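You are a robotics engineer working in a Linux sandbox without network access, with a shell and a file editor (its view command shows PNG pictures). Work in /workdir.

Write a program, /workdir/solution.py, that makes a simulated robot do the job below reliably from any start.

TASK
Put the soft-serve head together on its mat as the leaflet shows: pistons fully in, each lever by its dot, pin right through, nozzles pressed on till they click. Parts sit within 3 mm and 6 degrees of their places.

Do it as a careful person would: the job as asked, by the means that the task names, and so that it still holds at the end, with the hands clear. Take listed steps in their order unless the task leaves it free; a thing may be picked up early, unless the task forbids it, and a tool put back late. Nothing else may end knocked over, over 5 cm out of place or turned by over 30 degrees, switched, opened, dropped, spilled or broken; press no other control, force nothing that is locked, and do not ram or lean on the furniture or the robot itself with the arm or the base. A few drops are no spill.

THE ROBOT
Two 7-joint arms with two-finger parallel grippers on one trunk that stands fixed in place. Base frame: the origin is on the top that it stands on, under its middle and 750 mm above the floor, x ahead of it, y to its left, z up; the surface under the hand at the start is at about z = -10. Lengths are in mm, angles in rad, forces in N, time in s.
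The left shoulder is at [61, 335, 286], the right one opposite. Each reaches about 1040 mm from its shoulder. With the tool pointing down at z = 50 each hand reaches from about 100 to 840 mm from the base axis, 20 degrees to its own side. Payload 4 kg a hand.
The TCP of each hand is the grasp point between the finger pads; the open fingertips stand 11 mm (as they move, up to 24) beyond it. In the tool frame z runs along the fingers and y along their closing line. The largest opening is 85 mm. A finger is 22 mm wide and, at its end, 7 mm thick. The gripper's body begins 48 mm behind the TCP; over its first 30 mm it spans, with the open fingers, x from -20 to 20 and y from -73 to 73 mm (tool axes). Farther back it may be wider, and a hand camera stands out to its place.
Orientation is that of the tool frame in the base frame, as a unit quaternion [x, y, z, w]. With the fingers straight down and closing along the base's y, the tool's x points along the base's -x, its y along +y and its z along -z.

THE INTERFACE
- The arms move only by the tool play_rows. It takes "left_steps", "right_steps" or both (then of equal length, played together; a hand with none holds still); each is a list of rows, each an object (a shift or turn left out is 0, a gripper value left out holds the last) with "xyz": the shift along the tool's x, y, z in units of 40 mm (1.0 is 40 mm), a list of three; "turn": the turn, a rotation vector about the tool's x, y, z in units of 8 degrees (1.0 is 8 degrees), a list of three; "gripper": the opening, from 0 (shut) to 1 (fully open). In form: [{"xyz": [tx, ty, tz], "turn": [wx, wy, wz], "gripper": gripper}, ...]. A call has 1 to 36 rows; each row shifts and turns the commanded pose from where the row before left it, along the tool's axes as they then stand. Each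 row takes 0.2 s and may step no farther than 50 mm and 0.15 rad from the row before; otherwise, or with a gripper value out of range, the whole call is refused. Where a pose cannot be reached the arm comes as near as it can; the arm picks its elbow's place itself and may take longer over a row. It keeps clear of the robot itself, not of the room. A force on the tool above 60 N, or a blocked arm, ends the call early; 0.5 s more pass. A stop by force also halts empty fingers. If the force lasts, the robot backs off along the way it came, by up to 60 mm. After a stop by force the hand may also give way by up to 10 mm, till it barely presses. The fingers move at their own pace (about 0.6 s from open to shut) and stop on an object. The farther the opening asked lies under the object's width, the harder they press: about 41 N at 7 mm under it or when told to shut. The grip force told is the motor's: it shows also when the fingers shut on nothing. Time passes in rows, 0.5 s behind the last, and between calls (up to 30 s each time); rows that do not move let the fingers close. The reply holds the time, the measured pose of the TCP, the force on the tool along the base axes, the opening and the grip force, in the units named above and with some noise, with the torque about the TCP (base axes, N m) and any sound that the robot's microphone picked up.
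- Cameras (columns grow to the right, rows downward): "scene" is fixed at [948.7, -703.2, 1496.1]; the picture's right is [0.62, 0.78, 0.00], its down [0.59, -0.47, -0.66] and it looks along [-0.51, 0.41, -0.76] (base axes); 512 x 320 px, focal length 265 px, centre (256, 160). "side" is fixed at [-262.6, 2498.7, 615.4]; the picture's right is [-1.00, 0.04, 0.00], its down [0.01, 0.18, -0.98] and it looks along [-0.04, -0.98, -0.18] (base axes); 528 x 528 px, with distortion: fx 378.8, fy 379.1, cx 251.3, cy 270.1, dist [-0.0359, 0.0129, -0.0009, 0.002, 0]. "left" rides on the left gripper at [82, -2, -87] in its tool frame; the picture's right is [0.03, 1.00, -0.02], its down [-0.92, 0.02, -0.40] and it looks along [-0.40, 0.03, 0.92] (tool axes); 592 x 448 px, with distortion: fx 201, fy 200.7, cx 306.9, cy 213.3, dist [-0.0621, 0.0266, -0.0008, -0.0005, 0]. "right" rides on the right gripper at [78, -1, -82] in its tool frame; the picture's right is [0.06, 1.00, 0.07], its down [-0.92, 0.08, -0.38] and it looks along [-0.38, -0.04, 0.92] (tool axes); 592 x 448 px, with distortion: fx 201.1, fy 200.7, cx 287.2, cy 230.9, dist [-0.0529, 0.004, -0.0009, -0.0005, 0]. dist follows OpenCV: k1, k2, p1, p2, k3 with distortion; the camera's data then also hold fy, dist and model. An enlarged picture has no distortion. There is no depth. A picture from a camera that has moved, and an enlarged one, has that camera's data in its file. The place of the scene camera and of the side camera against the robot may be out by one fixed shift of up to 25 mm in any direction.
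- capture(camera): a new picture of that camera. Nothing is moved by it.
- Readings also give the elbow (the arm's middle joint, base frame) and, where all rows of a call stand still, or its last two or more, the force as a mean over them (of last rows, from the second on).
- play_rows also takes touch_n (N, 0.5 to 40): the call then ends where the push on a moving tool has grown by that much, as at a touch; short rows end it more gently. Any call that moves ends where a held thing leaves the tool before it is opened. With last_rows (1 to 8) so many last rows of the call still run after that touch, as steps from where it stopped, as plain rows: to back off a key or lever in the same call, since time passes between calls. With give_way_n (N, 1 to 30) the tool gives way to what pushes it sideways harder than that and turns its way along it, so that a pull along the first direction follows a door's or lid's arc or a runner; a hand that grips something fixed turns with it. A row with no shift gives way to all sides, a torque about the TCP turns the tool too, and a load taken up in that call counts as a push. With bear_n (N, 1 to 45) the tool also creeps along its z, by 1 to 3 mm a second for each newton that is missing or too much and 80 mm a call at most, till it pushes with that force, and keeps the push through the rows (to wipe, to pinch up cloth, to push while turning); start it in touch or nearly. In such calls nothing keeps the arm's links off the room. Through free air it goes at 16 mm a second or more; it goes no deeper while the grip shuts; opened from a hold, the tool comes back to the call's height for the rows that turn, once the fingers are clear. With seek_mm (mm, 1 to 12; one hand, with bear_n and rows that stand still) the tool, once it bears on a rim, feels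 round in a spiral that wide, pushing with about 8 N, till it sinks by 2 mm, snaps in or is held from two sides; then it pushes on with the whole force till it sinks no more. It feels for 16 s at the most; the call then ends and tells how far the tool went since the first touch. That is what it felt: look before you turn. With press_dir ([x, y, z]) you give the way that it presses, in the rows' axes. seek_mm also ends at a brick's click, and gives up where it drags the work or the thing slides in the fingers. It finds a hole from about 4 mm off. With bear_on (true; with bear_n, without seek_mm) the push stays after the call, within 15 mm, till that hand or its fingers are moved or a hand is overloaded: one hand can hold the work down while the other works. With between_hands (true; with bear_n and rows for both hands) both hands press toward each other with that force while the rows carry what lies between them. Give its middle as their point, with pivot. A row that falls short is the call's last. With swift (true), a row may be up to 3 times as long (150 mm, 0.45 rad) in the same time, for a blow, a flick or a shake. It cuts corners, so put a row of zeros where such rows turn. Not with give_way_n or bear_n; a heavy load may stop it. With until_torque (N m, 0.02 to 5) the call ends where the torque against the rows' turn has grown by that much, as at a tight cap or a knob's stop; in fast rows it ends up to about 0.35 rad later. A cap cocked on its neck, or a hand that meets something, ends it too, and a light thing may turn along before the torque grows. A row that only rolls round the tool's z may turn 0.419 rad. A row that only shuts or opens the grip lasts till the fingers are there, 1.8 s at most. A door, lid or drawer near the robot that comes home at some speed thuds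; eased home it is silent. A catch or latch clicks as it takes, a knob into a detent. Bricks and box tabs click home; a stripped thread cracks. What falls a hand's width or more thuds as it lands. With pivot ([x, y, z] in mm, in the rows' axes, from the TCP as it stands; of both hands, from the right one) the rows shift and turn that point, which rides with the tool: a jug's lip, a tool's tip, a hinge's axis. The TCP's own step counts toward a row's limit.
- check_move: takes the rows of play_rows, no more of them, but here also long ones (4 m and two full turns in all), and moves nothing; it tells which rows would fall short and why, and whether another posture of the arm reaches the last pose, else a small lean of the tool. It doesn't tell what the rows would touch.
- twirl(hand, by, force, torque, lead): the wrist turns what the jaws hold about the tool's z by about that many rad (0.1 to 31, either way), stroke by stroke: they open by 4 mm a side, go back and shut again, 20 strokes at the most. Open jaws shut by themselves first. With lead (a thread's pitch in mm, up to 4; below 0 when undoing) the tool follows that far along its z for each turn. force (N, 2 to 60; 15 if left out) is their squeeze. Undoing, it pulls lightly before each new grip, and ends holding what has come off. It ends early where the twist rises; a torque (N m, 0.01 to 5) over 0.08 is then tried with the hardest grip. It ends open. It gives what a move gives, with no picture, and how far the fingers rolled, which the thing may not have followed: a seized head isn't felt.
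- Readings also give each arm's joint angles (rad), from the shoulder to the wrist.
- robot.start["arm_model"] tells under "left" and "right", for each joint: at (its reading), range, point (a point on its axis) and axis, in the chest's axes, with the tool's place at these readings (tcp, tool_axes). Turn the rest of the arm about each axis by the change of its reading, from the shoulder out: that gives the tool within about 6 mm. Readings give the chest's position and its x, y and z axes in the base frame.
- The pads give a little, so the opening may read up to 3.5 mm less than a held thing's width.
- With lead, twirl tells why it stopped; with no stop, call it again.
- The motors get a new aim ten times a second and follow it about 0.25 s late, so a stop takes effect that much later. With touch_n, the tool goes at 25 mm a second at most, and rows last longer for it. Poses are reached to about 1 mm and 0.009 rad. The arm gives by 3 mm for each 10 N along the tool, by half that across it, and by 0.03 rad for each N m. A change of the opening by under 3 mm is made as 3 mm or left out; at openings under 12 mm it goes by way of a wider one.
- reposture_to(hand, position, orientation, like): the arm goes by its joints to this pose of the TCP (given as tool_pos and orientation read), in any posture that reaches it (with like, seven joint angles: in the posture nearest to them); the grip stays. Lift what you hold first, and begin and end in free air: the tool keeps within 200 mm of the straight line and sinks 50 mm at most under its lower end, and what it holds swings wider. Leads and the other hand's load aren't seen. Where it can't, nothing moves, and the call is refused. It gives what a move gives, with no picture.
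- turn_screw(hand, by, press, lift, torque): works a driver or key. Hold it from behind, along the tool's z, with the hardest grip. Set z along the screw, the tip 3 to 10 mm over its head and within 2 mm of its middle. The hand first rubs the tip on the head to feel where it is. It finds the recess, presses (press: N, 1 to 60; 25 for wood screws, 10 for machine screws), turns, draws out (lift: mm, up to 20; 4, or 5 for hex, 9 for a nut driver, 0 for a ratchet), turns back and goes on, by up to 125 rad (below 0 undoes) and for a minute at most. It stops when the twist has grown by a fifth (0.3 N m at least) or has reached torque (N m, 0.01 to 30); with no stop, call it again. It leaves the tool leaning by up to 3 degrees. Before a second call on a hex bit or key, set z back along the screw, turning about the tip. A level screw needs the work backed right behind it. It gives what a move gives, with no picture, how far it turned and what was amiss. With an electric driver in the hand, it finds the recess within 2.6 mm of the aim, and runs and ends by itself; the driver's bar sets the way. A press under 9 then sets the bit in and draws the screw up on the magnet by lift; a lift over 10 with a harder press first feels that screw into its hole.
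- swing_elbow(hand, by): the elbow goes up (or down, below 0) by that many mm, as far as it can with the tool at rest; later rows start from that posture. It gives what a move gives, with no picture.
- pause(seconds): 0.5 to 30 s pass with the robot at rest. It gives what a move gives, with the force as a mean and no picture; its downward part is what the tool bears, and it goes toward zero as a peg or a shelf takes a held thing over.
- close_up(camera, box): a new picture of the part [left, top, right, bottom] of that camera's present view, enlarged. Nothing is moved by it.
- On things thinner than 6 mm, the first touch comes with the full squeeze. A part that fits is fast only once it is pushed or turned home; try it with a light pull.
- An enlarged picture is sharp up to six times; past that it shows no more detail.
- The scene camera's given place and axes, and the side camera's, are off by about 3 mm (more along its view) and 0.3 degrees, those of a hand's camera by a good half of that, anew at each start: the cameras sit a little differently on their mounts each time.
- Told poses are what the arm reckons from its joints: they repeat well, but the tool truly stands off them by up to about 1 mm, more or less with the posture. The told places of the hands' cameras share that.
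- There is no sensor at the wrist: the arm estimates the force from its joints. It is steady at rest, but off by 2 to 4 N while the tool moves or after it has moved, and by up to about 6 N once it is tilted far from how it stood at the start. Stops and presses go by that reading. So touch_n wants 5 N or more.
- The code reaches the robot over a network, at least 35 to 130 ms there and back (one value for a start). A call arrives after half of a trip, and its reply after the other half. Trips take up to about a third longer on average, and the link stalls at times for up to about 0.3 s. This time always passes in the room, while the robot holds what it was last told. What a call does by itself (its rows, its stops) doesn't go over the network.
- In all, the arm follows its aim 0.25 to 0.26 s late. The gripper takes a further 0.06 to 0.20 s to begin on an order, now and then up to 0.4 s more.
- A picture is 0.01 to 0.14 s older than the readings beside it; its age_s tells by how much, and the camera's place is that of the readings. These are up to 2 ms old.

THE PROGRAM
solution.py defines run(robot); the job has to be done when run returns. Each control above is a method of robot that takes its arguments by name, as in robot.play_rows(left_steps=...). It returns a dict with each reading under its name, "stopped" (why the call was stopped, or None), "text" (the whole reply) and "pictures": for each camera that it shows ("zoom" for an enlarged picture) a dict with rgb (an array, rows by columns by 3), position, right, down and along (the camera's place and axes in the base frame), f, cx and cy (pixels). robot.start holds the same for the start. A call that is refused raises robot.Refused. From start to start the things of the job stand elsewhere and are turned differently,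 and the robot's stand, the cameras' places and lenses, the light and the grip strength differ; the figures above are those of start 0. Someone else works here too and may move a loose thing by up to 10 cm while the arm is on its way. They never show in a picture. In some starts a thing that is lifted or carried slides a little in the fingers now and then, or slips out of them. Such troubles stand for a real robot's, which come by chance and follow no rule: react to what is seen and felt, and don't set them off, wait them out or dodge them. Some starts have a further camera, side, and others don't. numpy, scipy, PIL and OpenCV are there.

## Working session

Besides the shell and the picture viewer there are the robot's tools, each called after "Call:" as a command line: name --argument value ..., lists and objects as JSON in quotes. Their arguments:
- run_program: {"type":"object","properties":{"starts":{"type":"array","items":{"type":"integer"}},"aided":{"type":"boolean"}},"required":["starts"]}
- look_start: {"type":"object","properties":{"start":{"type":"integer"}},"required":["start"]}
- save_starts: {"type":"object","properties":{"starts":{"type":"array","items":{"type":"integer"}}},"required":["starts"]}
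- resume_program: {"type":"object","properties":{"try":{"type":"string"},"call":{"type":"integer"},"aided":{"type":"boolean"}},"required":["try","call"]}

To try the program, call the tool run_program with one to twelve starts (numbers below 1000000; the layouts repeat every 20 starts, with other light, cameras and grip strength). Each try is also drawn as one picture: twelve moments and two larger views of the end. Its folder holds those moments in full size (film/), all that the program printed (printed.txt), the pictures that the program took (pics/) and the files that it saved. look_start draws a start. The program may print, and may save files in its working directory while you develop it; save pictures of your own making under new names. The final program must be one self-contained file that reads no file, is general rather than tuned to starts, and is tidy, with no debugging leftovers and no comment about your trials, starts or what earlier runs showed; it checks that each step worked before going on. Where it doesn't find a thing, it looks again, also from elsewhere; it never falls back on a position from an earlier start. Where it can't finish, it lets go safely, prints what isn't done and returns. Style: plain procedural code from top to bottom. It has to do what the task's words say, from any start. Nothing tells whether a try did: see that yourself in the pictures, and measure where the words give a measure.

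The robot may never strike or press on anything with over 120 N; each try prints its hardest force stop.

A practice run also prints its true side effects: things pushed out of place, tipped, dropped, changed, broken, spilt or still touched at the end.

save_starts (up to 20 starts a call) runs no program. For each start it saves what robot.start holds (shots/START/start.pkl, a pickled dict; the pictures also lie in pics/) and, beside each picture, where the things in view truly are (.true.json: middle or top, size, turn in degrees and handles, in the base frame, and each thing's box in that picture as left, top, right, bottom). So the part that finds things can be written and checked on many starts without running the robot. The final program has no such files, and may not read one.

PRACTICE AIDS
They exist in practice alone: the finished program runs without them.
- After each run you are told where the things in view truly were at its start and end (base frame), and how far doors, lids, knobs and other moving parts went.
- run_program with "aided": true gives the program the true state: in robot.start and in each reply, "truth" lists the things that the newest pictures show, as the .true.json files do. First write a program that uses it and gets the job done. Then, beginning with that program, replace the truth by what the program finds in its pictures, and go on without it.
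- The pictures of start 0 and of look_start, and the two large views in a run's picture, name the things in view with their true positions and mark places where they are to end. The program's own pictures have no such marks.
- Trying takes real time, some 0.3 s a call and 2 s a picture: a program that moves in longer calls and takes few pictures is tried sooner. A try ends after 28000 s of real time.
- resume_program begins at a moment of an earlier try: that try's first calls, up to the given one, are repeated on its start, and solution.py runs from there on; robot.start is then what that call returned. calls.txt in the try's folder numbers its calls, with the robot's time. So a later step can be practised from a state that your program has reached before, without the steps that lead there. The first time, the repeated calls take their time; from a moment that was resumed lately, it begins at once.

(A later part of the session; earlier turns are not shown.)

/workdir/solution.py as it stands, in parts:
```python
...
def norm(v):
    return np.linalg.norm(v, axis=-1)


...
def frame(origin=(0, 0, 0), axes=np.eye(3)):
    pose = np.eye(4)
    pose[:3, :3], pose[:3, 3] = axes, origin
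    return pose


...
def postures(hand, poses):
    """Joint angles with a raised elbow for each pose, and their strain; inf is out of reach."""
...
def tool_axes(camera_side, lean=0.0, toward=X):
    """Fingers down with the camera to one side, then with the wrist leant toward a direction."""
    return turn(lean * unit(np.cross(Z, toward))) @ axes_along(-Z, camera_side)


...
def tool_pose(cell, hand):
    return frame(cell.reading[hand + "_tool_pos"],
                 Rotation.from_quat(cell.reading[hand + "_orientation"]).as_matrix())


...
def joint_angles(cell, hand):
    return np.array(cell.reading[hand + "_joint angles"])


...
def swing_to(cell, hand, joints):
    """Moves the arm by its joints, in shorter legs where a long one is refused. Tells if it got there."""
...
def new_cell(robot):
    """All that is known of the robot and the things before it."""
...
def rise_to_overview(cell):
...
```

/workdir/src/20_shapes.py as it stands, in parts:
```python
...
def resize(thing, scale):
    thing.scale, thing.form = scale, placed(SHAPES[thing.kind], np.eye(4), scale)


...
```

Call:
run_program --starts '[241,247,232,238,239,240,242,243,234,246,249,250]' --aided true

```text
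start 241: the program ran to its end; ended at 903 s after 569 calls; force stops 0; side effects: none; picture: runs/036_start241/film.png
truly, at the start (base frame, mm): piston middle [608.0, 169.0, 25.0], turned 161.0 degrees; piston middle [542.0, 191.0, 25.0], turned 161.0 degrees; piston middle [476.0, 213.0, 25.0], turned 161.0 degrees; pivot pin middle [573.0, 286.0, 25.0], turned -109.0 degrees; brown lever middle [447.0, -390.0, 14.0], turned -13.0 degrees; yellow lever middle [645.0, -476.0, 16.0], turned -118.0 degrees; pink lever middle [578.0, -493.0, 57.0], turned 147.0 degrees; air bleed stopper middle [471.0, -455.0, 25.0], turned 33.0 degrees; air bleed stopper middle [591.0, -421.0, 25.0], turned -22.0 degrees; star nozzle middle [652.0, -351.0, 26.0], turned -99.0 degrees; star nozzle middle [586.0, -340.0, 26.0], turned 167.0 degrees; star nozzle middle [513.0, -325.0, 26.0], turned 79.0 degrees; dispenser block middle [551.0, -119.0, 38.0], turned 1.0 degrees; lever drying board middle [570.0, -399.0, 18.0], turned 77.0 degrees; piston drying board middle [552.0, 222.0, 13.0], turned 71.0 degrees; rubber bar mat middle [551.0, -99.0, 3.0], turned 91.0 degrees
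truly, at the end (base frame, mm): piston middle [506.0, -99.0, 28.0], turned -2.0 degrees; piston middle [555.0, -100.0, 28.0], turned -1.0 degrees; piston middle [603.0, -102.0, 28.0], turned -1.0 degrees; pivot pin middle [560.0, -90.0, 61.0], turned -92.0 degrees; brown lever middle [506.0, -86.0, 78.0], turned -2.0 degrees; yellow lever middle [555.0, -87.0, 78.0], turned -2.0 degrees; pink lever middle [603.0, -88.0, 78.0], turned -2.0 degrees; air bleed stopper middle [577.0, -131.0, 49.0], turned 58.0 degrees; air bleed stopper middle [529.0, -129.0, 49.0], turned -137.0 degrees; star nozzle middle [504.0, -160.0, 29.0], turned -1.0 degrees; star nozzle middle [553.0, -160.0, 29.0], turned -2.0 degrees; star nozzle middle [601.0, -162.0, 29.0], turned -4.0 degrees; lever drying board middle [570.0, -399.0, 18.0], turned 77.0 degrees; piston drying board middle [552.0, 222.0, 13.0], turned 71.0 degrees; dispenser block middle [554.0, -122.0, 38.0], turned -2.0 degrees
truly, parts that move: brown cake box lid flap turns from 90 (shut) to 0 (open) degrees: 0 at the start, 0 to 0 on the way, 0 at the end; brown cake box lid turns from 90 (shut) to 0 (open) degrees: 0 at the start, 0 to 0 on the way, 0 at the end
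The head is put together.

start 247: the program ran to its end; ended at 907 s after 563 calls; force stops 0; side effects: none; picture: runs/036_start247/film.png
truly, at the start (base frame, mm): piston middle [620.0, 31.0, 25.0], turned -9.0 degrees; piston middle [546.0, 43.0, 25.0], turned -9.0 degrees; piston middle [472.0, 55.0, 25.0], turned -9.0 degrees; pivot pin middle [563.0, 148.0, 25.0], turned 81.0 degrees; brown lever middle [351.0, -508.0, 13.0], turned 76.0 degrees; yellow lever middle [608.0, -603.0, 6.0], turned 128.0 degrees; pink lever middle [549.0, -494.0, 16.0], turned -104.0 degrees; air bleed stopper middle [640.0, -530.0, 16.0], turned 179.0 degrees; air bleed stopper middle [438.0, -548.0, 16.0], turned -36.0 degrees; star nozzle middle [594.0, -406.0, 27.0], turned -20.0 degrees; star nozzle middle [524.0, -379.0, 27.0], turned -103.0 degrees; star nozzle middle [454.0, -353.0, 27.0], turned -87.0 degrees; lever drying board middle [504.0, -442.0, 18.0], turned 70.0 degrees; soft-serve head leaflet middle [240.0, -63.0, 131.0], turned 74.0 degrees; piston drying board middle [552.0, 77.0, 13.0], turned 81.0 degrees; dispenser block middle [500.0, -180.0, 39.0], turned -6.0 degrees
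truly, at the end (base frame, mm): piston middle [555.0, -163.0, 28.0], turned -6.0 degrees; piston middle [451.0, -152.0, 28.0], turned -6.0 degrees; piston middle [503.0, -158.0, 28.0], turned -6.0 degrees; pivot pin middle [510.0, -147.0, 63.0], turned -96.0 degrees; brown lever middle [453.0, -138.0, 82.0], turned -6.0 degrees; yellow lever middle [505.0, -144.0, 82.0], turned -8.0 degrees; pink lever middle [557.0, -149.0, 82.0], turned -5.0 degrees; air bleed stopper middle [526.0, -192.0, 50.0], turned 134.0 degrees; air bleed stopper middle [474.0, -187.0, 50.0], turned 133.0 degrees; star nozzle middle [548.0, -228.0, 29.0], turned -7.0 degrees; star nozzle middle [496.0, -222.0, 29.0], turned -6.0 degrees; star nozzle middle [445.0, -218.0, 28.0], turned -8.0 degrees; lever drying board middle [504.0, -442.0, 18.0], turned 70.0 degrees; piston drying board middle [552.0, 76.0, 13.0], turned 81.0 degrees; dispenser block middle [501.0, -181.0, 39.0], turned -6.0 degrees; rubber bar mat middle [503.0, -160.0, 2.0], turned 84.0 degrees
truly, parts that move: brown cake box lid flap turns from 90 (shut) to 0 (open) degrees: 0 at the start, 0 to 0 on the way, 0 at the end
The head is put together.

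start 232: the program ran to its end; ended at 1135 s after 726 calls; force stops 0; side effects: none; picture: runs/036_start232/film.png
truly, at the start (base frame, mm): piston middle [646.0, 112.0, 22.0], turned -4.0 degrees; piston middle [570.0, 118.0, 22.0], turned -4.0 degrees; piston middle [493.0, 124.0, 22.0], turned -3.0 degrees; pivot pin middle [578.0, 229.0, 22.0], turned -94.0 degrees; brown lever middle [450.0, -437.0, 10.0], turned 7.0 degrees; yellow lever middle [670.0, -491.0, 13.0], turned 175.0 degrees; pink lever middle [551.0, -448.0, 13.0], turned 93.0 degrees; air bleed stopper middle [707.0, -404.0, 23.0], turned 131.0 degrees; air bleed stopper middle [664.0, -453.0, 23.0], turned -147.0 degrees; star nozzle middle [665.0, -336.0, 24.0], turned -58.0 degrees; star nozzle middle [588.0, -329.0, 24.0], turned -5.0 degrees; star nozzle middle [518.0, -315.0, 24.0], turned -107.0 degrees; soft-serve head leaflet middle [283.0, -121.0, 127.0], turned 84.0 degrees; dispenser block middle [553.0, -138.0, 36.0], turned -2.0 degrees; lever drying board middle [585.0, -396.0, 15.0], turned 85.0 degrees; rubber bar mat middle [553.0, -116.0, -2.0], turned 88.0 degrees
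truly, at the end (base frame, mm): piston middle [497.0, -112.0, 25.0], turned 0.0 degrees; piston middle [550.0, -113.0, 25.0], turned -1.0 degrees; piston middle [604.0, -113.0, 25.0], turned -1.0 degrees; pivot pin middle [556.0, -102.0, 61.0], turned -91.0 degrees; brown lever middle [497.0, -98.0, 80.0], turned -2.0 degrees; yellow lever middle [551.0, -99.0, 80.0], turned 0.0 degrees; pink lever middle [603.0, -100.0, 80.0], turned 0.0 degrees; air bleed stopper middle [577.0, -146.0, 47.0], turned 40.0 degrees; air bleed stopper middle [523.0, -145.0, 47.0], turned 30.0 degrees; star nozzle middle [549.0, -179.0, 25.0], turned -1.0 degrees; star nozzle middle [496.0, -179.0, 25.0], turned -1.0 degrees; star nozzle middle [603.0, -180.0, 25.0], turned -1.0 degrees; lever drying board middle [585.0, -396.0, 15.0], turned 85.0 degrees; piston drying board middle [573.0, 154.0, 10.0], turned 86.0 degrees; dispenser block middle [550.0, -137.0, 36.0], turned -1.0 degrees
the nozzle slipped out of the fingers
the pink lever has slid in the fingers
The head is put together.

start 238: the program ran to its end; ended at 1060 s after 650 calls; force stops 0; side effects: none; picture: runs/036_start238/film.png
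truly, at the start (base frame, mm): piston middle [745.0, 187.0, 22.0], turned -156.0 degrees; piston middle [672.0, 154.0, 22.0], turned -156.0 degrees; piston middle [600.0, 121.0, 22.0], turned -156.0 degrees; pivot pin middle [624.0, 257.0, 23.0], turned -66.0 degrees; brown lever middle [625.0, -378.0, 13.0], turned -9.0 degrees; yellow lever middle [803.0, -439.0, 9.0], turned 166.0 degrees; pink lever middle [709.0, -373.0, 24.0], turned 156.0 degrees; air bleed stopper middle [532.0, -420.0, 23.0], turned 47.0 degrees; air bleed stopper middle [719.0, -461.0, 23.0], turned 166.0 degrees; star nozzle middle [753.0, -345.0, 24.0], turned -77.0 degrees; star nozzle middle [675.0, -325.0, 24.0], turned -15.0 degrees; star nozzle middle [598.0, -305.0, 24.0], turned -14.0 degrees; soft-serve head leaflet middle [353.0, -172.0, 127.0], turned 88.0 degrees; dispenser block middle [628.0, -124.0, 36.0], turned 0.0 degrees; rubber bar mat middle [628.0, -104.0, -3.0], turned 90.0 degrees; lever drying board middle [661.0, -394.0, 15.0], turned 76.0 degrees
truly, at the end (base frame, mm): piston middle [690.0, -102.0, 25.0], turned -4.0 degrees; piston middle [580.0, -94.0, 24.0], turned -4.0 degrees; piston middle [635.0, -98.0, 24.0], turned -4.0 degrees; pivot pin middle [642.0, -87.0, 62.0], turned 86.0 degrees; brown lever middle [581.0, -80.0, 82.0], turned -4.0 degrees; yellow lever middle [637.0, -84.0, 82.0], turned -5.0 degrees; pink lever middle [691.0, -88.0, 82.0], turned -5.0 degrees; air bleed stopper middle [661.0, -134.0, 48.0], turned -137.0 degrees; air bleed stopper middle [606.0, -131.0, 48.0], turned -34.0 degrees; star nozzle middle [575.0, -163.0, 25.0], turned -4.0 degrees; star nozzle middle [686.0, -171.0, 25.0], turned -4.0 degrees; star nozzle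 middle [630.0, -167.0, 25.0], turned -4.0 degrees; lever drying board middle [661.0, -394.0, 15.0], turned 76.0 degrees; soft-serve head leaflet middle [353.0, -172.0, 127.0], turned 88.0 degrees; piston drying board middle [657.0, 187.0, 9.0], turned 115.0 degrees; tea cup middle [159.0, 648.0, 209.0], turned 120.0 degrees
truly, parts that move: brown cake box lid turns from 90 (shut) to 0 (open) degrees: 0 at the start, 0 to 0 on the way, 0 at the end
the pin slipped out of the fingers
The head is put together.

start 239: the program ran to its end; ended at 815 s after 497 calls; force stops 0; side effects: none; picture: runs/036_start239/film.png
truly, at the start (base frame, mm): piston middle [707.0, 124.0, 18.0], turned 171.0 degrees; piston middle [632.0, 137.0, 18.0], turned 171.0 degrees; piston middle [557.0, 149.0, 18.0], turned 171.0 degrees; pivot pin middle [648.0, 245.0, 19.0], turned -99.0 degrees; brown lever middle [567.0, -377.0, 9.0], turned -7.0 degrees; yellow lever middle [778.0, -505.0, 6.0], turned 100.0 degrees; pink lever middle [646.0, -400.0, 9.0], turned -7.0 degrees; air bleed stopper middle [786.0, -399.0, 19.0], turned -14.0 degrees; air bleed stopper middle [617.0, -414.0, 19.0], turned 140.0 degrees; star nozzle middle [768.0, -327.0, 20.0], turned -113.0 degrees; star nozzle middle [692.0, -319.0, 20.0], turned 82.0 degrees; star nozzle middle [617.0, -310.0, 20.0], turned -71.0 degrees; soft-serve head leaflet middle [373.0, -111.0, 124.0], turned 89.0 degrees; piston drying board middle [637.0, 172.0, 6.0], turned 81.0 degrees; dispenser block middle [643.0, -112.0, 32.0], turned 3.0 degrees; rubber bar mat middle [642.0, -93.0, -6.0], turned 93.0 degrees
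truly, at the end (base frame, mm): piston middle [695.0, -87.0, 21.0], turned 2.0 degrees; piston middle [643.0, -89.0, 21.0], turned 2.0 degrees; piston middle [590.0, -91.0, 21.0], turned 2.0 degrees; pivot pin middle [649.0, -78.0, 57.0], turned -88.0 degrees; brown lever middle [590.0, -77.0, 76.0], turned 2.0 degrees; yellow lever middle [643.0, -75.0, 76.0], turned 2.0 degrees; pink lever middle [695.0, -72.0, 76.0], turned 2.0 degrees; air bleed stopper middle [670.0, -121.0, 44.0], turned -117.0 degrees; air bleed stopper middle [618.0, -122.0, 44.0], turned 141.0 degrees; star nozzle middle [645.0, -155.0, 22.0], turned 2.0 degrees; star nozzle middle [698.0, -154.0, 22.0], turned 0.0 degrees; star nozzle middle [592.0, -157.0, 22.0], turned 2.0 degrees; lever drying board middle [688.0, -385.0, 12.0], turned 83.0 degrees; piston drying board middle [637.0, 172.0, 6.0], turned 81.0 degrees; blue napkin middle [133.0, -499.0, 8.0], its own corners [[229.0, -575.0, -8.0], [240.0, -482.0, -8.0], [30.0, -490.0, -8.0], [152.0, -570.0, 16.0]], 25% lying open
The head is put together.

start 240: the program ran to its end; ended at 2159 s after 1517 calls; force stops 0; side effects: head nozzle on the floor; picture: runs/036_start240/film.png
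truly, at the start (base frame, mm): piston middle [423.0, 436.0, 16.0], turned 57.0 degrees; piston middle [384.0, 376.0, 16.0], turned -123.0 degrees; piston middle [345.0, 316.0, 16.0], turned -123.0 degrees; pivot pin middle [297.0, 431.0, 16.0], turned -33.0 degrees; brown lever middle [609.0, -161.0, 17.0], turned 99.0 degrees; yellow lever middle [841.0, -146.0, -2.0], turned -173.0 degrees; pink lever middle [650.0, -89.0, 26.0], turned 35.0 degrees; air bleed stopper middle [771.0, 23.0, 17.0], turned -102.0 degrees; air bleed stopper middle [713.0, -128.0, 17.0], turned -39.0 degrees; star nozzle middle [703.0, 49.0, 18.0], turned 27.0 degrees; star nozzle middle [639.0, 17.0, 18.0], turned -25.0 degrees; star nozzle middle [575.0, -16.0, 18.0], turned -90.0 degrees; piston drying board middle [356.0, 394.0, 4.0], turned 147.0 degrees; blue napkin middle [275.0, -458.0, 7.0], its own corners [[397.0, -472.0, -9.0], [357.0, -387.0, -9.0], [183.0, -504.0, -9.0], [329.0, -508.0, 15.0]], 25% lying open
truly, at the end (base frame, mm): piston middle [456.0, 127.0, 19.0], turned 34.0 degrees; piston middle [498.0, 154.0, 19.0], turned 34.0 degrees; piston middle [539.0, 183.0, 19.0], turned 34.0 degrees; pivot pin middle [297.0, 431.0, 16.0], turned -33.0 degrees; brown lever middle [609.0, -161.0, 17.0], turned 99.0 degrees; yellow lever middle [841.0, -146.0, -2.0], turned -173.0 degrees; pink lever middle [650.0, -89.0, 26.0], turned 35.0 degrees; air bleed stopper middle [771.0, 23.0, 17.0], turned -102.0 degrees; air bleed stopper middle [713.0, -128.0, 17.0], turned -39.0 degrees; star nozzle middle [-5398.0, -3179.0, -735.0], turned -153.0 degrees; star nozzle middle [639.0, 17.0, 18.0], turned -25.0 degrees; star nozzle middle [491.0, 75.0, 19.0], turned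 35.0 degrees; piston drying board middle [356.0, 394.0, 4.0], turned 147.0 degrees; blue napkin middle [275.0, -458.0, 7.0], its own corners [[397.0, -472.0, -9.0], [357.0, -387.0, -9.0], [183.0, -504.0, -9.0], [329.0, -508.0, 15.0]], 25% lying open; dispenser block middle [510.0, 136.0, 29.0], turned 34.0 degrees; rubber bar mat middle [496.0, 155.0, -7.0], turned 124.0 degrees
the nozzle slipped out of the fingers
the nozzle is not to be seen
the nozzle is not to be seen
the nozzle is not to be seen
the nozzle is not to be seen
the nozzle is not to be seen
the nozzle is not to be seen
the nozzle is not to be seen
the nozzle is no longer where it lay
the nozzle is not to be seen
the nozzle is not to be seen
the nozzle is not to be seen
Not done: nozzle, nozzle, stopper, stopper, brown lever, yellow lever, pink lever, pin

start 242: the program ran to its end; ended at 947 s after 618 calls; force stops 0; side effects: none; picture: runs/036_start242/film.png
truly, at the start (base frame, mm): piston middle [757.0, 359.0, 27.0], turned -9.0 degrees; piston middle [677.0, 371.0, 27.0], turned -9.0 degrees; piston middle [598.0, 383.0, 27.0], turned -9.0 degrees; pivot pin middle [694.0, 485.0, 27.0], turned -99.0 degrees; brown lever middle [497.0, -115.0, 17.0], turned -165.0 degrees; yellow lever middle [591.0, -165.0, 18.0], turned -3.0 degrees; pink lever middle [604.0, -143.0, 62.0], turned -6.0 degrees; air bleed stopper middle [683.0, -243.0, 28.0], turned -42.0 degrees; air bleed stopper middle [587.0, -246.0, 28.0], turned -60.0 degrees; star nozzle middle [696.0, -73.0, 29.0], turned 70.0 degrees; star nozzle middle [616.0, -64.0, 29.0], turned -6.0 degrees; star nozzle middle [536.0, -55.0, 29.0], turned 76.0 degrees; soft-serve head leaflet middle [347.0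, 276.0, 131.0], turned 76.0 degrees; piston drying board middle [684.0, 408.0, 14.0], turned 81.0 degrees; dispenser block middle [609.0, 128.0, 40.0], turned -7.0 degrees; rubber bar mat middle [612.0, 149.0, 1.0], turned 83.0 degrees
truly, at the end (base frame, mm): piston middle [671.0, 142.0, 29.0], turned 172.0 degrees; piston middle [561.0, 158.0, 29.0], turned -8.0 degrees; piston middle [616.0, 150.0, 29.0], turned -8.0 degrees; pivot pin middle [624.0, 161.0, 67.0], turned -98.0 degrees; brown lever middle [563.0, 172.0, 87.0], turned -9.0 degrees; yellow lever middle [618.0, 164.0, 87.0], turned -8.0 degrees; pink lever middle [673.0, 156.0, 87.0], turned -9.0 degrees; air bleed stopper middle [639.0, 111.0, 53.0], turned -34.0 degrees; air bleed stopper middle [584.0, 120.0, 53.0], turned -40.0 degrees; star nozzle middle [551.0, 90.0, 30.0], turned -9.0 degrees; star nozzle middle [606.0, 81.0, 30.0], turned -9.0 degrees; star nozzle middle [661.0, 73.0, 30.0], turned -9.0 degrees; piston drying board middle [683.0, 409.0, 14.0], turned 81.0 degrees; soft-serve head leaflet middle [347.0, 276.0, 131.0], turned 76.0 degrees; rubber bar mat middle [613.0, 149.0, 1.0], turned 83.0 degrees; lever drying board middle [605.0, -133.0, 20.0], turned 84.0 degrees
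truly, parts that move: brown cake box lid turns from 90 (shut) to 0 (open) degrees: 0 at the start, 0 to 0 on the way, 0 at the end; brown cake box lid flap turns from 90 (shut) to 0 (open) degrees: 0 at the start, 0 to 0 on the way, 0 at the end
the piston slipped out of the fingers
the piston slipped out of the fingers
the pin slipped out of the fingers
The head is put together.

start 243: the program ran to its end; ended at 811 s after 525 calls; force stops 0; side effects: none; picture: runs/036_start243/film.png
truly, at the start (base frame, mm): piston middle [705.0, 426.0, 22.0], turned 155.0 degrees; piston middle [635.0, 459.0, 22.0], turned 155.0 degrees; piston middle [566.0, 491.0, 22.0], turned 155.0 degrees; pivot pin middle [680.0, 559.0, 22.0], turned -115.0 degrees; brown lever middle [491.0, -129.0, 13.0], turned 55.0 degrees; yellow lever middle [697.0, -219.0, 10.0], turned 50.0 degrees; pink lever middle [620.0, -91.0, 55.0], turned -13.0 degrees; air bleed stopper middle [745.0, -196.0, 12.0], turned -76.0 degrees; air bleed stopper middle [480.0, -200.0, 12.0], turned -67.0 degrees; star nozzle middle [708.0, -33.0, 24.0], turned -89.0 degrees; star nozzle middle [633.0, -17.0, 24.0], turned -13.0 degrees; star nozzle middle [559.0, 0.0, 24.0], turned -73.0 degrees; soft-serve head leaflet middle [312.0, 195.0, 127.0], turned 84.0 degrees; lever drying board middle [622.0, -83.0, 15.0], turned 77.0 degrees; dispenser block middle [591.0, 168.0, 35.0], turned -3.0 degrees
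truly, at the end (base frame, mm): piston middle [646.0, 191.0, 24.0], turned -1.0 degrees; piston middle [593.0, 192.0, 24.0], turned -1.0 degrees; piston middle [540.0, 192.0, 24.0], turned -1.0 degrees; pivot pin middle [600.0, 203.0, 60.0], turned -91.0 degrees; brown lever middle [540.0, 206.0, 79.0], turned 0.0 degrees; yellow lever middle [593.0, 206.0, 79.0], turned -1.0 degrees; pink lever middle [646.0, 205.0, 79.0], turned -2.0 degrees; air bleed stopper middle [620.0, 159.0, 47.0], turned -62.0 degrees; air bleed stopper middle [566.0, 159.0, 47.0], turned -39.0 degrees; star nozzle middle [539.0, 126.0, 25.0], turned -1.0 degrees; star nozzle middle [645.0, 125.0, 25.0], turned -2.0 degrees; star nozzle middle [592.0, 125.0, 25.0], turned -2.0 degrees; piston drying board middle [650.0, 491.0, 9.0], turned 65.0 degrees; dispenser block middle [593.0, 168.0, 35.0], turned -1.0 degrees; rubber bar mat middle [592.0, 188.0, -2.0], turned 87.0 degrees; soft-serve head leaflet middle [312.0, 195.0, 127.0], turned 84.0 degrees
The head is put together.

start 234: the program ran to its end; ended at 939 s after 559 calls; force stops 0; side effects: none; picture: runs/036_start234/film.png
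truly, at the start (base frame, mm): piston middle [401.0, 403.0, 15.0], turned -140.0 degrees; piston middle [347.0, 358.0, 15.0], turned -140.0 degrees; piston middle [294.0, 313.0, 16.0], turned -140.0 degrees; pivot pin middle [282.0, 434.0, 16.0], turned -50.0 degrees; brown lever middle [602.0, -150.0, 7.0], turned 47.0 degrees; yellow lever middle [792.0, 2.0, 4.0], turned -133.0 degrees; pink lever middle [651.0, -108.0, 17.0], turned -46.0 degrees; air bleed stopper middle [760.0, -38.0, 16.0], turned -151.0 degrees; air bleed stopper middle [668.0, -117.0, 16.0], turned -119.0 degrees; star nozzle middle [655.0, 43.0, 17.0], turned 47.0 degrees; star nozzle middle [608.0, -7.0, 17.0], turned -125.0 degrees; star nozzle middle [564.0, -56.0, 17.0], turned 133.0 degrees; soft-serve head leaflet middle [262.0, 7.0, 123.0], turned 122.0 degrees; piston drying board middle [326.0, 383.0, 4.0], turned 130.0 degrees; dispenser block middle [498.0, 147.0, 28.0], turned 32.0 degrees; rubber bar mat middle [486.0, 165.0, -7.0], turned 122.0 degrees
truly, at the end (base frame, mm): piston middle [488.0, 164.0, 18.0], turned 34.0 degrees; piston middle [449.0, 137.0, 18.0], turned 34.0 degrees; piston middle [528.0, 191.0, 18.0], turned 34.0 degrees; pivot pin middle [487.0, 176.0, 51.0], turned -56.0 degrees; brown lever middle [442.0, 148.0, 68.0], turned 34.0 degrees; yellow lever middle [481.0, 175.0, 68.0], turned 33.0 degrees; pink lever middle [522.0, 202.0, 68.0], turned 35.0 degrees; air bleed stopper middle [525.0, 153.0, 39.0], turned -117.0 degrees; air bleed stopper middle [485.0, 126.0, 39.0], turned 5.0 degrees; star nozzle middle [562.0, 141.0, 19.0], turned 34.0 degrees; star nozzle middle [522.0, 114.0, 19.0], turned -146.0 degrees; star nozzle middle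 [482.0, 87.0, 19.0], turned 35.0 degrees; piston drying board middle [326.0, 383.0, 4.0], turned 130.0 degrees; blue napkin middle [244.0, -440.0, 8.0], its own corners [[365.0, -458.0, -9.0], [329.0, -372.0, -9.0], [150.0, -482.0, -9.0], [296.0, -492.0, 15.0]], 25% lying open; dispenser block middle [501.0, 146.0, 28.0], turned 34.0 degrees; rubber bar mat middle [487.0, 165.0, -7.0], turned 123.0 degrees
the nozzle is no longer where it lay
The head is put together.

start 246: the program ran to its end; ended at 870 s after 544 calls; force stops 0; side effects: none; picture: runs/036_start246/film.png
truly, at the start (base frame, mm): piston middle [618.0, 229.0, 22.0], turned 176.0 degrees; piston middle [548.0, 233.0, 22.0], turned 176.0 degrees; piston middle [478.0, 238.0, 22.0], turned 176.0 degrees; pivot pin middle [553.0, 333.0, 22.0], turned -94.0 degrees; brown lever middle [561.0, -376.0, 13.0], turned -38.0 degrees; yellow lever middle [759.0, -305.0, 10.0], turned -174.0 degrees; pink lever middle [628.0, -329.0, 52.0], turned 6.0 degrees; air bleed stopper middle [524.0, -427.0, 22.0], turned 26.0 degrees; air bleed stopper middle [722.0, -421.0, 13.0], turned -156.0 degrees; star nozzle middle [690.0, -253.0, 23.0], turned -163.0 degrees; star nozzle middle [619.0, -261.0, 23.0], turned -51.0 degrees; star nozzle middle [549.0, -267.0, 23.0], turned -98.0 degrees; soft-serve head leaflet middle [289.0, -34.0, 129.0], turned 98.0 degrees; dispenser block middle [570.0, -64.0, 35.0], turned 6.0 degrees; rubber bar mat middle [568.0, -42.0, 0.0], turned 96.0 degrees; lever drying board middle [628.0, -322.0, 15.0], turned 96.0 degrees
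truly, at the end (base frame, mm): piston middle [521.0, -54.0, 25.0], turned 8.0 degrees; piston middle [569.0, -47.0, 25.0], turned 7.0 degrees; piston middle [617.0, -41.0, 25.0], turned 7.0 degrees; pivot pin middle [573.0, -37.0, 58.0], turned -82.0 degrees; brown lever middle [519.0, -41.0, 75.0], turned 8.0 degrees; yellow lever middle [566.0, -34.0, 75.0], turned 7.0 degrees; pink lever middle [614.0, -28.0, 75.0], turned 9.0 degrees; air bleed stopper middle [597.0, -73.0, 46.0], turned 66.0 degrees; air bleed stopper middle [548.0, -81.0, 46.0], turned -120.0 degrees; star nozzle middle [577.0, -107.0, 25.0], turned 7.0 degrees; star nozzle middle [625.0, -101.0, 25.0], turned 7.0 degrees; star nozzle middle [529.0, -114.0, 25.0], turned 9.0 degrees; piston drying board middle [550.0, 266.0, 10.0], turned 86.0 degrees; lever drying board middle [627.0, -322.0, 15.0], turned 96.0 degrees
the yellow lever slipped out of the fingers
The head is put together.

start 249: the program ran to its end; ended at 987 s after 573 calls; force stops 0; side effects: none; picture: runs/036_start249/film.png
truly, at the start (base frame, mm): piston middle [652.0, 182.0, 22.0], turned 161.0 degrees; piston middle [579.0, 207.0, 22.0], turned 161.0 degrees; piston middle [506.0, 233.0, 22.0], turned 161.0 degrees; pivot pin middle [614.0, 312.0, 22.0], turned -109.0 degrees; brown lever middle [566.0, -395.0, 13.0], turned -154.0 degrees; yellow lever middle [711.0, -398.0, 24.0], turned -157.0 degrees; pink lever middle [624.0, -348.0, 20.0], turned 13.0 degrees; air bleed stopper middle [502.0, -429.0, 23.0], turned 160.0 degrees; air bleed stopper middle [655.0, -392.0, 13.0], turned -157.0 degrees; star nozzle middle [655.0, -289.0, 24.0], turned 10.0 degrees; star nozzle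 middle [579.0, -303.0, 24.0], turned 10.0 degrees; star nozzle middle [503.0, -317.0, 24.0], turned 2.0 degrees; dispenser block middle [553.0, -97.0, 36.0], turned 3.0 degrees; soft-serve head leaflet middle [273.0, -111.0, 127.0], turned 97.0 degrees; rubber bar mat middle [552.0, -76.0, -3.0], turned 93.0 degrees; lever drying board middle [594.0, -369.0, 15.0], turned 100.0 degrees
truly, at the end (base frame, mm): piston middle [606.0, -69.0, 24.0], turned 3.0 degrees; piston middle [553.0, -72.0, 24.0], turned 3.0 degrees; piston middle [499.0, -75.0, 25.0], turned 3.0 degrees; pivot pin middle [558.0, -61.0, 61.0], turned -87.0 degrees; brown lever middle [499.0, -61.0, 80.0], turned 3.0 degrees; yellow lever middle [552.0, -58.0, 80.0], turned 2.0 degrees; pink lever middle [606.0, -55.0, 80.0], turned 2.0 degrees; air bleed stopper middle [527.0, -107.0, 47.0], turned -137.0 degrees; air bleed stopper middle [582.0, -103.0, 48.0], turned 168.0 degrees; star nozzle middle [503.0, -142.0, 25.0], turned 4.0 degrees; star nozzle middle [610.0, -136.0, 25.0], turned 2.0 degrees; star nozzle middle [557.0, -139.0, 25.0], turned 3.0 degrees; lever drying board middle [593.0, -369.0, 15.0], turned 100.0 degrees; piston drying board middle [590.0, 241.0, 9.0], turned 71.0 degrees
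the stopper didn't come between the fingers
the stopper has to be taken in another grip
The head is put together.

start 250: the program ran to its end; ended at 940 s after 576 calls; force stops 1, the hardest at 62 N; side effects: none; picture: runs/036_start250/film.png
truly, at the start (base frame, mm): piston middle [670.0, 210.0, 26.0], turned 175.0 degrees; piston middle [595.0, 217.0, 26.0], turned 175.0 degrees; piston middle [518.0, 222.0, 26.0], turned -5.0 degrees; pivot pin middle [602.0, 324.0, 26.0], turned -95.0 degrees; brown lever middle [583.0, -404.0, 17.0], turned -143.0 degrees; yellow lever middle [757.0, -433.0, 17.0], turned -95.0 degrees; pink lever middle [655.0, -376.0, 44.0], turned 108.0 degrees; air bleed stopper middle [787.0, -384.0, 26.0], turned 122.0 degrees; air bleed stopper middle [608.0, -359.0, 26.0], turned 125.0 degrees; star nozzle middle [782.0, -319.0, 27.0], turned -91.0 degrees; star nozzle middle [712.0, -290.0, 27.0], turned -23.0 degrees; star nozzle middle [644.0, -262.0, 27.0], turned 54.0 degrees; soft-serve head leaflet middle [364.0, -157.0, 131.0], turned 103.0 degrees; piston drying board middle [597.0, 251.0, 13.0], turned 85.0 degrees; lever drying board middle [690.0, -352.0, 19.0], turned 67.0 degrees; dispenser block middle [631.0, -58.0, 39.0], turned 6.0 degrees
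truly, at the end (base frame, mm): piston middle [676.0, -30.0, 28.0], turned 9.0 degrees; piston middle [625.0, -38.0, 28.0], turned 9.0 degrees; piston middle [573.0, -47.0, 28.0], turned 9.0 degrees; pivot pin middle [629.0, -27.0, 64.0], turned -81.0 degrees; brown lever middle [571.0, -33.0, 83.0], turned 10.0 degrees; yellow lever middle [623.0, -25.0, 83.0], turned 9.0 degrees; pink lever middle [674.0, -16.0, 83.0], turned 8.0 degrees; air bleed stopper middle [656.0, -66.0, 51.0], turned -108.0 degrees; air bleed stopper middle [604.0, -75.0, 51.0], turned -50.0 degrees; star nozzle middle [584.0, -111.0, 29.0], turned 9.0 degrees; star nozzle middle [686.0, -95.0, 29.0], turned 6.0 degrees; star nozzle middle [635.0, -102.0, 29.0], turned 9.0 degrees; piston drying board middle [597.0, 251.0, 13.0], turned 85.0 degrees; lever drying board middle [689.0, -352.0, 19.0], turned 67.0 degrees; soft-serve head leaflet middle [364.0, -157.0, 131.0], turned 103.0 degrees; blue napkin middle [146.0, -475.0, 16.0], its own corners [[247.0, -545.0, -1.0], [252.0, -451.0, -1.0], [43.0, -473.0, -1.0], [170.0, -545.0, 23.0]], 25% lying open
The head is put together.
```

```bash
cd /workdir && n=$(grep -n "slipped" runs/036_start240/log.txt | head -1 | sed 's/.*#\([0-9]*\) .*/\1/'); python dev/lg.py 036_start240 $((n-16)) $((n+3)) | cut -c1-200; grep -n "reposture" runs/036_start240/calls.txt | sed -n 1,3p | cut -c1-300; echo; n=$(grep -n "passed its limit" runs/036_start250/log.txt | head -1 | sed 's/.*#\([0-9]*\) .*/\1/'); python dev/lg.py 036_start250 $((n-22)) $((n+12)) | cut -c1-220; cat dev/slips.py; python dev/slips.py 21 24 27 28 32 33 34 35 36
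```

```text
338 #196 f block 0.77 g1 moved [0.7 -1.6 -0.1] 1.1deg err[-0.2 1 -0.6] 
338 #196 fit_part nozzle 
338 #196 pick_up nozzle 
338 #196 best_pick nozzle -> {hand=left tool=<[20.7 3.8 11] z[-0.9 -0.5 0] x[0.5 -0.9 0]> width=22.1 opening=38.1}
374 #197 stand_aside right -> True
382 #202 f nozzle 0.72 g9 err[0 -0.3 -2.1] 
    -349.2/0/y-0
387 #206 close_on left nozzle -> True
387 #206 grab left 22
388 #208 f nozzle 0.64 g1 moved [-0.2 0.5 0.7] 0.8deg err[-0.2 -0.2 -1.4] 
388 #208 hand_over left nozzle 
396 #210 TEXT reposture_to heard: thud / stopped (left hand): the held thing left the tool; the commanded pose is now the measured one
398 #210 LOSE the nozzle slipped out of the fingers
398 #210 withdraw 
398 #210 fit_part nozzle 
398 #210 find_again nozzle 
398 #211 TEXT reposture_to heard: thud, thud
401 #211 stand_aside left -> True
402 #212 stand_aside right -> True
402 #212 search  [nozzle] [652.92  91.7
5:5 12.6 s reposture_to
6:6 19.9 s reposture_to
15:15 25.0 s reposture_to

    0.4/-24/y-30 -4.0/-25/y-31 -3.7/-2/z-6
338 #193 press -> False
338 #193 let_go right 41.9 
344 #198 f block 0.77 g1 moved [-0.1 0.8 0.3] 1deg err[0.3 -0.4 -0.3] 
344 #198 f nozzle NO 0.20 g1 moved [-0.8 3.6 -2.2] 104.8deg err[-1 9 -2.4] seat[-0.4 -2.2 -3.7] tilt[-0.1 0.2]
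344 #198 f nozzle 0.31 g8 err[0.6 0.1 -0.3] seat[0.2 -0.1 5.4] tilt[0.2 0.3]
344 #198 press_home nozzle 
347 #200 brace  left nozzle [
349 #203 f block 0.67 g1 moved [-0.1 1 0.1] 0.2deg err[0.2 0.7 -0.5] 
352 #206 f block 0.74 g1 moved [0.5 -1.1 0.9] 0.1deg err[0.7 -0.4 0.3] 
    -199.6/-4/y-5
355 #208 press  
    -199.2/-9/y-11 -198.9/-15/y-18 -198.5/-21/y-25 -197.4/-27/y-33
358 #213 TEXT play_rows heard: snap / stopped in row 1 (left hand): the force on the tool passed its limit at 62 N (the readings are from a
    !51.2/-2/z-3 -197.1/-0/y1
360 #214 press -> True
364 #218 look_over [nozzle] 
372 #224 f block 0.66 g1 moved [-4.2 2.5 -0.5] 0.9deg err[0.4 1.1 -1.1] 
372 #224 fit_part nozzle 
372 #224 pick_up nozzle 
372 #224 best_pick nozzle -> {hand=right tool=<[10.5 10.5 15.1] z[-0.7 -0.7 0] x[0 0 1]> width=30.2 opening=46.2}
"""where slipped parts went: slips.py run..."""
import sys, re, glob, numpy as np
def nums(s): return np.array([float(x) for x in re.findall(r'-?\d+\.?\d*', s)])
for n in sys.argv[1:]:
  for run in sorted(glob.glob(f'/workdir/runs/{int(n):03d}_start*')):
    try: L = open(run + '/log.txt').read().split('\n')
    except OSError: continue
    for i, l in enumerate(L):
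        if 'slipped out' in l and 'LOSE' in l:
            kind = re.search(r'the (.*) slipped', l)[1]
            t = float(l.split()[0]); g = [float(x.split()[0]) for x in L[:i] if ' grab ' in x]
            how = next((x for x in L[i-3:i][::-1] if 'TEXT' in x), 'TEXT ?').split('TEXT')[1].split()[0]
            s = next((x for x in L[i:] if ' search ' in x), None)
            r = next((x for x in L[i:] if ' recognise ' + kind in x and '<[' in x), None)
            a = nums(re.search(r'\] \[(.*?)\]', s)[1]) if s else None
            b = nums(re.search(r'<\[(.*?)\]', r)[1]) if r else None
            print(run.split('/')[-1], kind, how, f'{t - g[-1]:.0f}s', a.round() if s else a, b.round() if r else b, '' if b is None or a is None else round(np.linalg.norm((a - b)[:2])))
021_start100 pink lever reposture_to 7s [539. -43. 224.] [ 500. -153.    2.] 117
021_start101 piston reposture_to 8s [569.  89.  83.] [622.  30.   9.] 79
021_start101 piston play_rows 1s [578.  29.  57.] [619.  90.  10.] 74
021_start101 piston play_rows 1s [608. 169.  74.] [622. 210.  23.] 44
021_start101 nozzle reposture_to 5s [ 631. -326.  121.] [ 627. -350.   18.] 24
021_start104 stopper reposture_to 7s [561. -31.  80.] [556. -33.   4.] 5
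021_start108 stopper reposture_to 3s [505. -69. 102.] [497. -91.  36.] 23
021_start108 stopper reposture_to 4s [491. -96. 103.] [ 480. -143.   11.] 48
024_start124 piston play_rows 1s [710. 359.  70.] [705. 313.  20.] 46
024_start130 brown lever reposture_to 4s [ 574. -405.  150.] [ 565. -424.   14.] 21
024_start130 pin reposture_to 9s [691. 151. 164.] [816. 142.   2.] 125
024_start130 pin reposture_to 12s [775. -46. 186.] [ 780. -155.    3.] 109
024_start130 pin reposture_to 15s [780. -69. 135.] [ 783. -155.   -1.] 86
024_start130 pin reposture_to 15s [781. -63. 222.] [ 790. -151.    3.] 88
024_start130 pin play_rows 28s None None 
024_start139 pin reposture_to 12s [700. 118. 158.] [722. 144.  15.] 34
027_start141 piston reposture_to 6s [443. 252. 215.] [470. 288.  19.] 45
027_start141 stopper reposture_to 9s [ 553. -328.   86.] [ 544. -212.   11.] 117
027_start150 piston play_rows 2s [591. 218.  75.] [597. 256.  29.] 38
027_start151 stopper reposture_to 11s [ 642. -212.  125.] [ 601. -187.    3.] 48
028_start164 piston play_rows 1s [711. 359.  68.] [705. 312.  19.] 47
028_start166 piston reposture_to 6s [614. 211. 112.] [601. 211.  16.] 12
028_start168 piston play_rows 2s [425. 250.  75.] [412. 301.  24.] 53
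028_start173 piston reposture_to 7s [601. 178.  99.] [440. 161.   8.] 162
028_start174 piston play_rows 2s [293. 312.  66.] [258. 356.  15.] 56
028_start176 yellow lever reposture_to 5s [533.   2. 143.] [555.  -1.  12.] 22
032_start182 piston play_rows 2s [758. 360.  78.] [749. 299.  28.] 62
032_start183 stopper reposture_to 6s [707. -23. 114.] [814.  82.   3.] 150
032_start188 piston play_rows 24s None None 
032_start198 brown lever reposture_to 15s [ 695. -267.  106.] [ 673. -242.    3.] 34
033_start180 nozzle ? 20s [582. 126.  24.] [633.  63.   5.] 81
033_start183 piston play_rows 1s [705. 425.  72.] [724. 468.  22.] 46
033_start192 piston reposture_to 3s [486. 129. 121.] [492. 109.  24.] 20
033_start192 pin play_rows 1s [578. 228.  72.] [492. 240.  29.] 86
033_start206 piston reposture_to 6s [638. 188. 102.] [648. -15.  52.] 203
033_start209 piston reposture_to 3s [573. 213. 124.] [615. 176.  16.] 56
034_start211 yellow lever play_rows 1s [ 790. -337.   62.] [ 823. -318.   13.] 38
034_start213 nozzle reposture_to 5s [ 655. -197.   70.] [ 528. -249.   10.] 137
034_start215 piston play_rows 2s [571. 374.  73.] [578. 441.  18.] 68
034_start215 piston play_rows 2s [574. 397.  72.] [576. 420.  23.] 23
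034_start219 yellow lever play_rows 2s [ 777. -509.   54.] [ 758. -489.   10.] 28
034_start220 yellow lever reposture_to 12s [730.  46. 119.] [722. 174.  -1.] 128
034_start221 yellow lever play_rows 1s [ 645. -475.   64.] [ 620. -467.   17.] 26
035_start221 piston reposture_to 3s [531. 347. 206.] [577. 285.  38.] 78
036_start232 nozzle reposture_to 3s [ 633. -283.   61.] [ 609. -301.   30.] 30
036_start238 pin reposture_to 4s [623. 270. 128.] [513. 225.  10.] 119
036_start240 nozzle reposture_to 12s [653.  92. 158.] [529. -14. 137.] 162
036_start242 piston reposture_to 4s [736. 313. 120.] [765. 357.  21.] 53
036_start242 piston reposture_to 3s [710. 350. 175.] [727. 406.  21.] 58
036_start242 pin play_rows 1s [695. 484.  76.] [605. 498.  26.] 91
036_start246 yellow lever reposture_to 4s [ 688. -260.   94.] [ 680. -302.   19.] 42
```

```bash
cd /workdir && sed -n 1,40p dev/trace.py | cut -c1-260; sed -n 205,213p runs/036_start240/calls.txt
```

```text
# ======== development tracing
import pickle, time, traceback
np.set_printoptions(precision=2, suppress=True, linewidth=200)
_LOG = open('log.txt', 'w'); _S = Record(depth=0, cell=None, n=0, truth={}, k=0)
def LOG(*a):
    t = _S.cell.reading.get('time_s', 0) if _S.cell else 0
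    print(f'{t:6.1f} #{_S.n} c{time.process_time():.0f} ' + '. ' * _S.depth, *a, file=_LOG); _LOG.flush()
def _fmt(a):
    if isinstance(a, Record):
        if hasattr(a, 'robot'): return ''
        if hasattr(a, 'kind'): return name_of(a)
        if hasattr(a, 'rgb'): return 'view'
        return '{' + ' '.join(f'{k}={_fmt(v)}' for k, v in vars(a).items()) + '}'
    if isinstance(a, np.ndarray):
        return f'<{np.round(a[:3,3],1)} z{a[:3,2]} x{a[:3,0]}>' if a.shape == (4, 4) else str(a) if a.size < 8 else f'arr{a.shape}'
    if isinstance(a, (list, tuple, collections.deque)): return '[' + ' '.join(map(_fmt, a)) + ']' if len(a) < 4 else f'list{len(a)}'
    return f'{a:.2f}' if isinstance(a, float) else str(a)
def _wrap(name, enter=True, after=None):
    if name not in globals(): return
    f = globals()[name]
    def g(*a, **k):
        if enter: LOG(name, *[_fmt(x) for x in a], k or '')
        _S.depth += 1
        try: r = f(*a, **k)
        finally: _S.depth -= 1
        if after: after(r, *a, **k)
        elif not enter or r is not None: LOG(name, *([] if enter else [_fmt(x) for x in a[:3]]), '->', _fmt(r))
        return r
    globals()[name] = g
def _terr(t):
    n = {'pin': 'pivot pin', 'nozzle': 'star nozzle', 'stopper': 'air bleed stopper', 'block': 'dispenser block'}.get(t.kind, name_of(t))
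    if t.pose is None or n not in _S.truth: return ''
    c = middle(t.form, t.pose); return 'err' + str(min((c - x for x in _S.truth[n]), key=norm))
def _draw(tag, views, thing):
    if thing.pose is None: return
    for i, view in enumerate(views):
        im = getattr(view, 'im', None)
        if im is None: im = view.im = view.rgb[:, :, ::-1].copy()
205 385.6 s play_rows
206 386.7 s play_rows
207 388.1 s play_rows
208 388.2 s close_up
209 396.4 s reposture_to
210 398.3 s reposture_to
211 401.4 s reposture_to
212 402.3 s reposture_to
213 406.2 s reposture_to
```

```bash
cd /workdir && cat > /tmp/sp.py <<'E'
def run(robot):
    cell = new_cell(robot)
    rise_to_overview(cell)
    hand='right'
    swing_to(cell, hand, postures(hand, [frame((600,-400,250), tool_axes(Y*-1))])[0][0])
    for j in (0,1,5,6):
      for d in (0.02,0.05,0.1,0.2,0.4):
        q=joint_angles(cell,hand); o=[]
        for s in (-1,0):
            q2=q.copy(); q2[j]+=s*d*(1 if j else -1); t=cell.reading['time_s']; p=tool_pose(cell,hand)[:3,3]
            ok=swing_to(cell,hand,q2); o.append((ok,round(cell.reading['time_s']-t,2),round(norm(tool_pose(cell,hand)[:3,3]-p))))
        print(j,d,o)
    print(cell.reading['text'][:300])
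E
cat src/*.py /tmp/sp.py > solution.py
```

```text
(no output)
```

Call:
run_program --starts '[243]' --aided true

```text
start 243: the program ran to its end; ended at 81 s after 47 calls; force stops 0; side effects: none; picture: runs/037_start243/film.png
truly, at the start (base frame, mm): piston middle [705.0, 426.0, 22.0], turned 155.0 degrees; piston middle [635.0, 459.0, 22.0], turned 155.0 degrees; piston middle [566.0, 491.0, 22.0], turned 155.0 degrees; pivot pin middle [680.0, 559.0, 22.0], turned -115.0 degrees; brown lever middle [491.0, -129.0, 13.0], turned 55.0 degrees; yellow lever middle [697.0, -219.0, 10.0], turned 50.0 degrees; pink lever middle [620.0, -91.0, 55.0], turned -13.0 degrees; air bleed stopper middle [745.0, -196.0, 12.0], turned -76.0 degrees; air bleed stopper middle [480.0, -200.0, 12.0], turned -67.0 degrees; star nozzle middle [708.0, -33.0, 24.0], turned -89.0 degrees; star nozzle middle [633.0, -17.0, 24.0], turned -13.0 degrees; star nozzle middle [559.0, 0.0, 24.0], turned -73.0 degrees; soft-serve head leaflet middle [312.0, 195.0, 127.0], turned 84.0 degrees; lever drying board middle [622.0, -83.0, 15.0], turned 77.0 degrees; dispenser block middle [591.0, 168.0, 35.0], turned -3.0 degrees
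truly, at the end (base frame, mm): piston middle [705.0, 426.0, 22.0], turned 155.0 degrees; piston middle [635.0, 459.0, 22.0], turned 155.0 degrees; piston middle [566.0, 491.0, 22.0], turned 155.0 degrees; pivot pin middle [680.0, 559.0, 22.0], turned -115.0 degrees; brown lever middle [491.0, -129.0, 13.0], turned 55.0 degrees; yellow lever middle [697.0, -219.0, 10.0], turned 50.0 degrees; pink lever middle [620.0, -91.0, 55.0], turned -13.0 degrees; air bleed stopper middle [745.0, -196.0, 12.0], turned -76.0 degrees; air bleed stopper middle [480.0, -200.0, 12.0], turned -67.0 degrees; star nozzle middle [708.0, -33.0, 24.0], turned -89.0 degrees; star nozzle middle [633.0, -17.0, 24.0], turned -13.0 degrees; star nozzle middle [559.0, 0.0, 24.0], turned -73.0 degrees; dispenser block middle [591.0, 168.0, 35.0], turned -3.0 degrees; rubber bar mat middle [592.0, 188.0, -2.0], turned 87.0 degrees; soft-serve head leaflet middle [312.0, 195.0, 127.0], turned 84.0 degrees; piston drying board middle [650.0, 491.0, 9.0], turned 65.0 degrees
0 0.02 [(True, 0.8, 10), (True, 0.9, 11)]
0 0.05 [(True, 0.9, 26), (True, 0.9, 27)]
0 0.1 [(True, 1.0, 53), (True, 1.0, 54)]
0 0.2 [(True, 1.5, 109), (True, 1.3, 109)]
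0 0.4 [(True, 1.8, 216), (True, 2.6, 216)]
1 0.02 [(True, 1.6, 11), (True, 0.8, 11)]
1 0.05 [(True, 0.9, 27), (True, 0.9, 27)]
1 0.1 [(True, 1.1, 55), (True, 1.0, 55)]
1 0.2 [(True, 1.3, 109), (True, 1.3, 109)]
1 0.4 [(True, 1.8, 217), (True, 1.8, 217)]
5 0.02 [(True, 0.8, 6), (True, 0.8, 6)]
5 0.05 [(True, 1.0, 16), (True, 0.9, 16)]
5 0.1 [(True, 1.1, 31), (True, 1.1, 31)]
5 0.2 [(True, 1.3, 61), (True, 1.4, 62)]
5 0.4 [(True, 1.9, 123), (True, 2.0, 123)]
6 0.02 [(True, 0.8, 2), (True, 0.8, 0)]
6 0.05 [(True, 0.9, 1), (True, 1.0, 0)]
6 0.1 [(True, 1.0, 2), (True, 1.1, 0)]
6 0.2 [(True, 1.4, 2), (True, 1.3, 0)]
6 0.4 [(True, 1.9, 1), (True, 1.9, 1)]
time_s: 80.8
left_tool_pos: [559.9, 249.9, 329.7]
left_orientation: [0.788, 0.551, -0.118, 0.248]
left_wrist_force: [-0.4, 0.4, 1.4]
left_ft_torque: [-0.09, -0.23, 0.18]
left_finger_gap: 85.1
left_gripper_force: 0.1
left_joint angles: [-0.162, 0.428, 0.014, 1.389, -0.576, 1.368, -0.913]
left_elbow:
```

```bash
cd /workdir && cat > /tmp/t.py <<'E'
import cv2,glob,numpy as np
fs=sorted(glob.glob('/workdir/runs/*/leaf_*.jpg')); print(len(fs))
def prep(f):
    g=cv2.resize(cv2.imread(f,0),(420,296),interpolation=cv2.INTER_AREA).astype(np.float32)
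    return cv2.GaussianBlur(g,(0,0),1.5)-cv2.GaussianBlur(g,(0,0),6)
ref=prep('/workdir/runs/036_start246/leaf_left.jpg')
best={}
for f in fs:
    g=prep(f); sc=[]
    for y in range(20,200,45):
        for x in range(15,360,48):
            t=ref[y:y+45,x:x+48]
            if t.std()>2.5: sc.append(cv2.matchTemplate(g[y-10:y+55,x-10:x+58],t,cv2.TM_CCOEFF_NORMED).max())
    r=f.split('/')[-2]; s=np.sort(sc)[:3].mean()
    if s>best.get(r,(-1,))[0]: best[r]=(s,f)
o=sorted(best.values()); print(len(o),np.round([s for s,_ in o],2))
sel=[o[i][1] for i in (0,1,2,3,5,8,12,20,-2)]
ims=[cv2.putText(cv2.resize(cv2.imread(f),(600,424)),f.split('/')[-2],(5,415),0,.6,(0,0,255),2) for f in sel]
cv2.imwrite('/workdir/v/a.jpg',np.vstack([np.hstack(ims[i:i+3]) for i in (0,3,6)]))
E
python /tmp/t.py
```

```text
226
113 [0.04 0.06 0.07 0.08 0.08 0.08 0.08 0.08 0.08 0.08 0.08 0.08 0.09 0.09
 0.09 0.09 0.09 0.09 0.09 0.09 0.09 0.09 0.09 0.09 0.09 0.1  0.1  0.1
 0.1  0.1  0.1  0.1  0.1  0.1  0.1  0.1  0.1  0.11 0.11 0.11 0.11 0.11
 0.11 0.11 0.11 0.11 0.12 0.12 0.12 0.12 0.12 0.12 0.12 0.12 0.12 0.12
 0.12 0.12 0.12 0.12 0.12 0.12 0.12 0.12 0.12 0.12 0.13 0.13 0.13 0.13
 0.13 0.13 0.13 0.13 0.13 0.13 0.13 0.13 0.13 0.13 0.13 0.13 0.13 0.13
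 0.13 0.14 0.14 0.14 0.14 0.14 0.14 0.14 0.14 0.14 0.14 0.15 0.15 0.16
 0.16 0.16 0.16 0.17 0.17 0.17 0.17 0.18 0.19 0.19 0.24 0.42 0.46 0.5
 1.  ]
```

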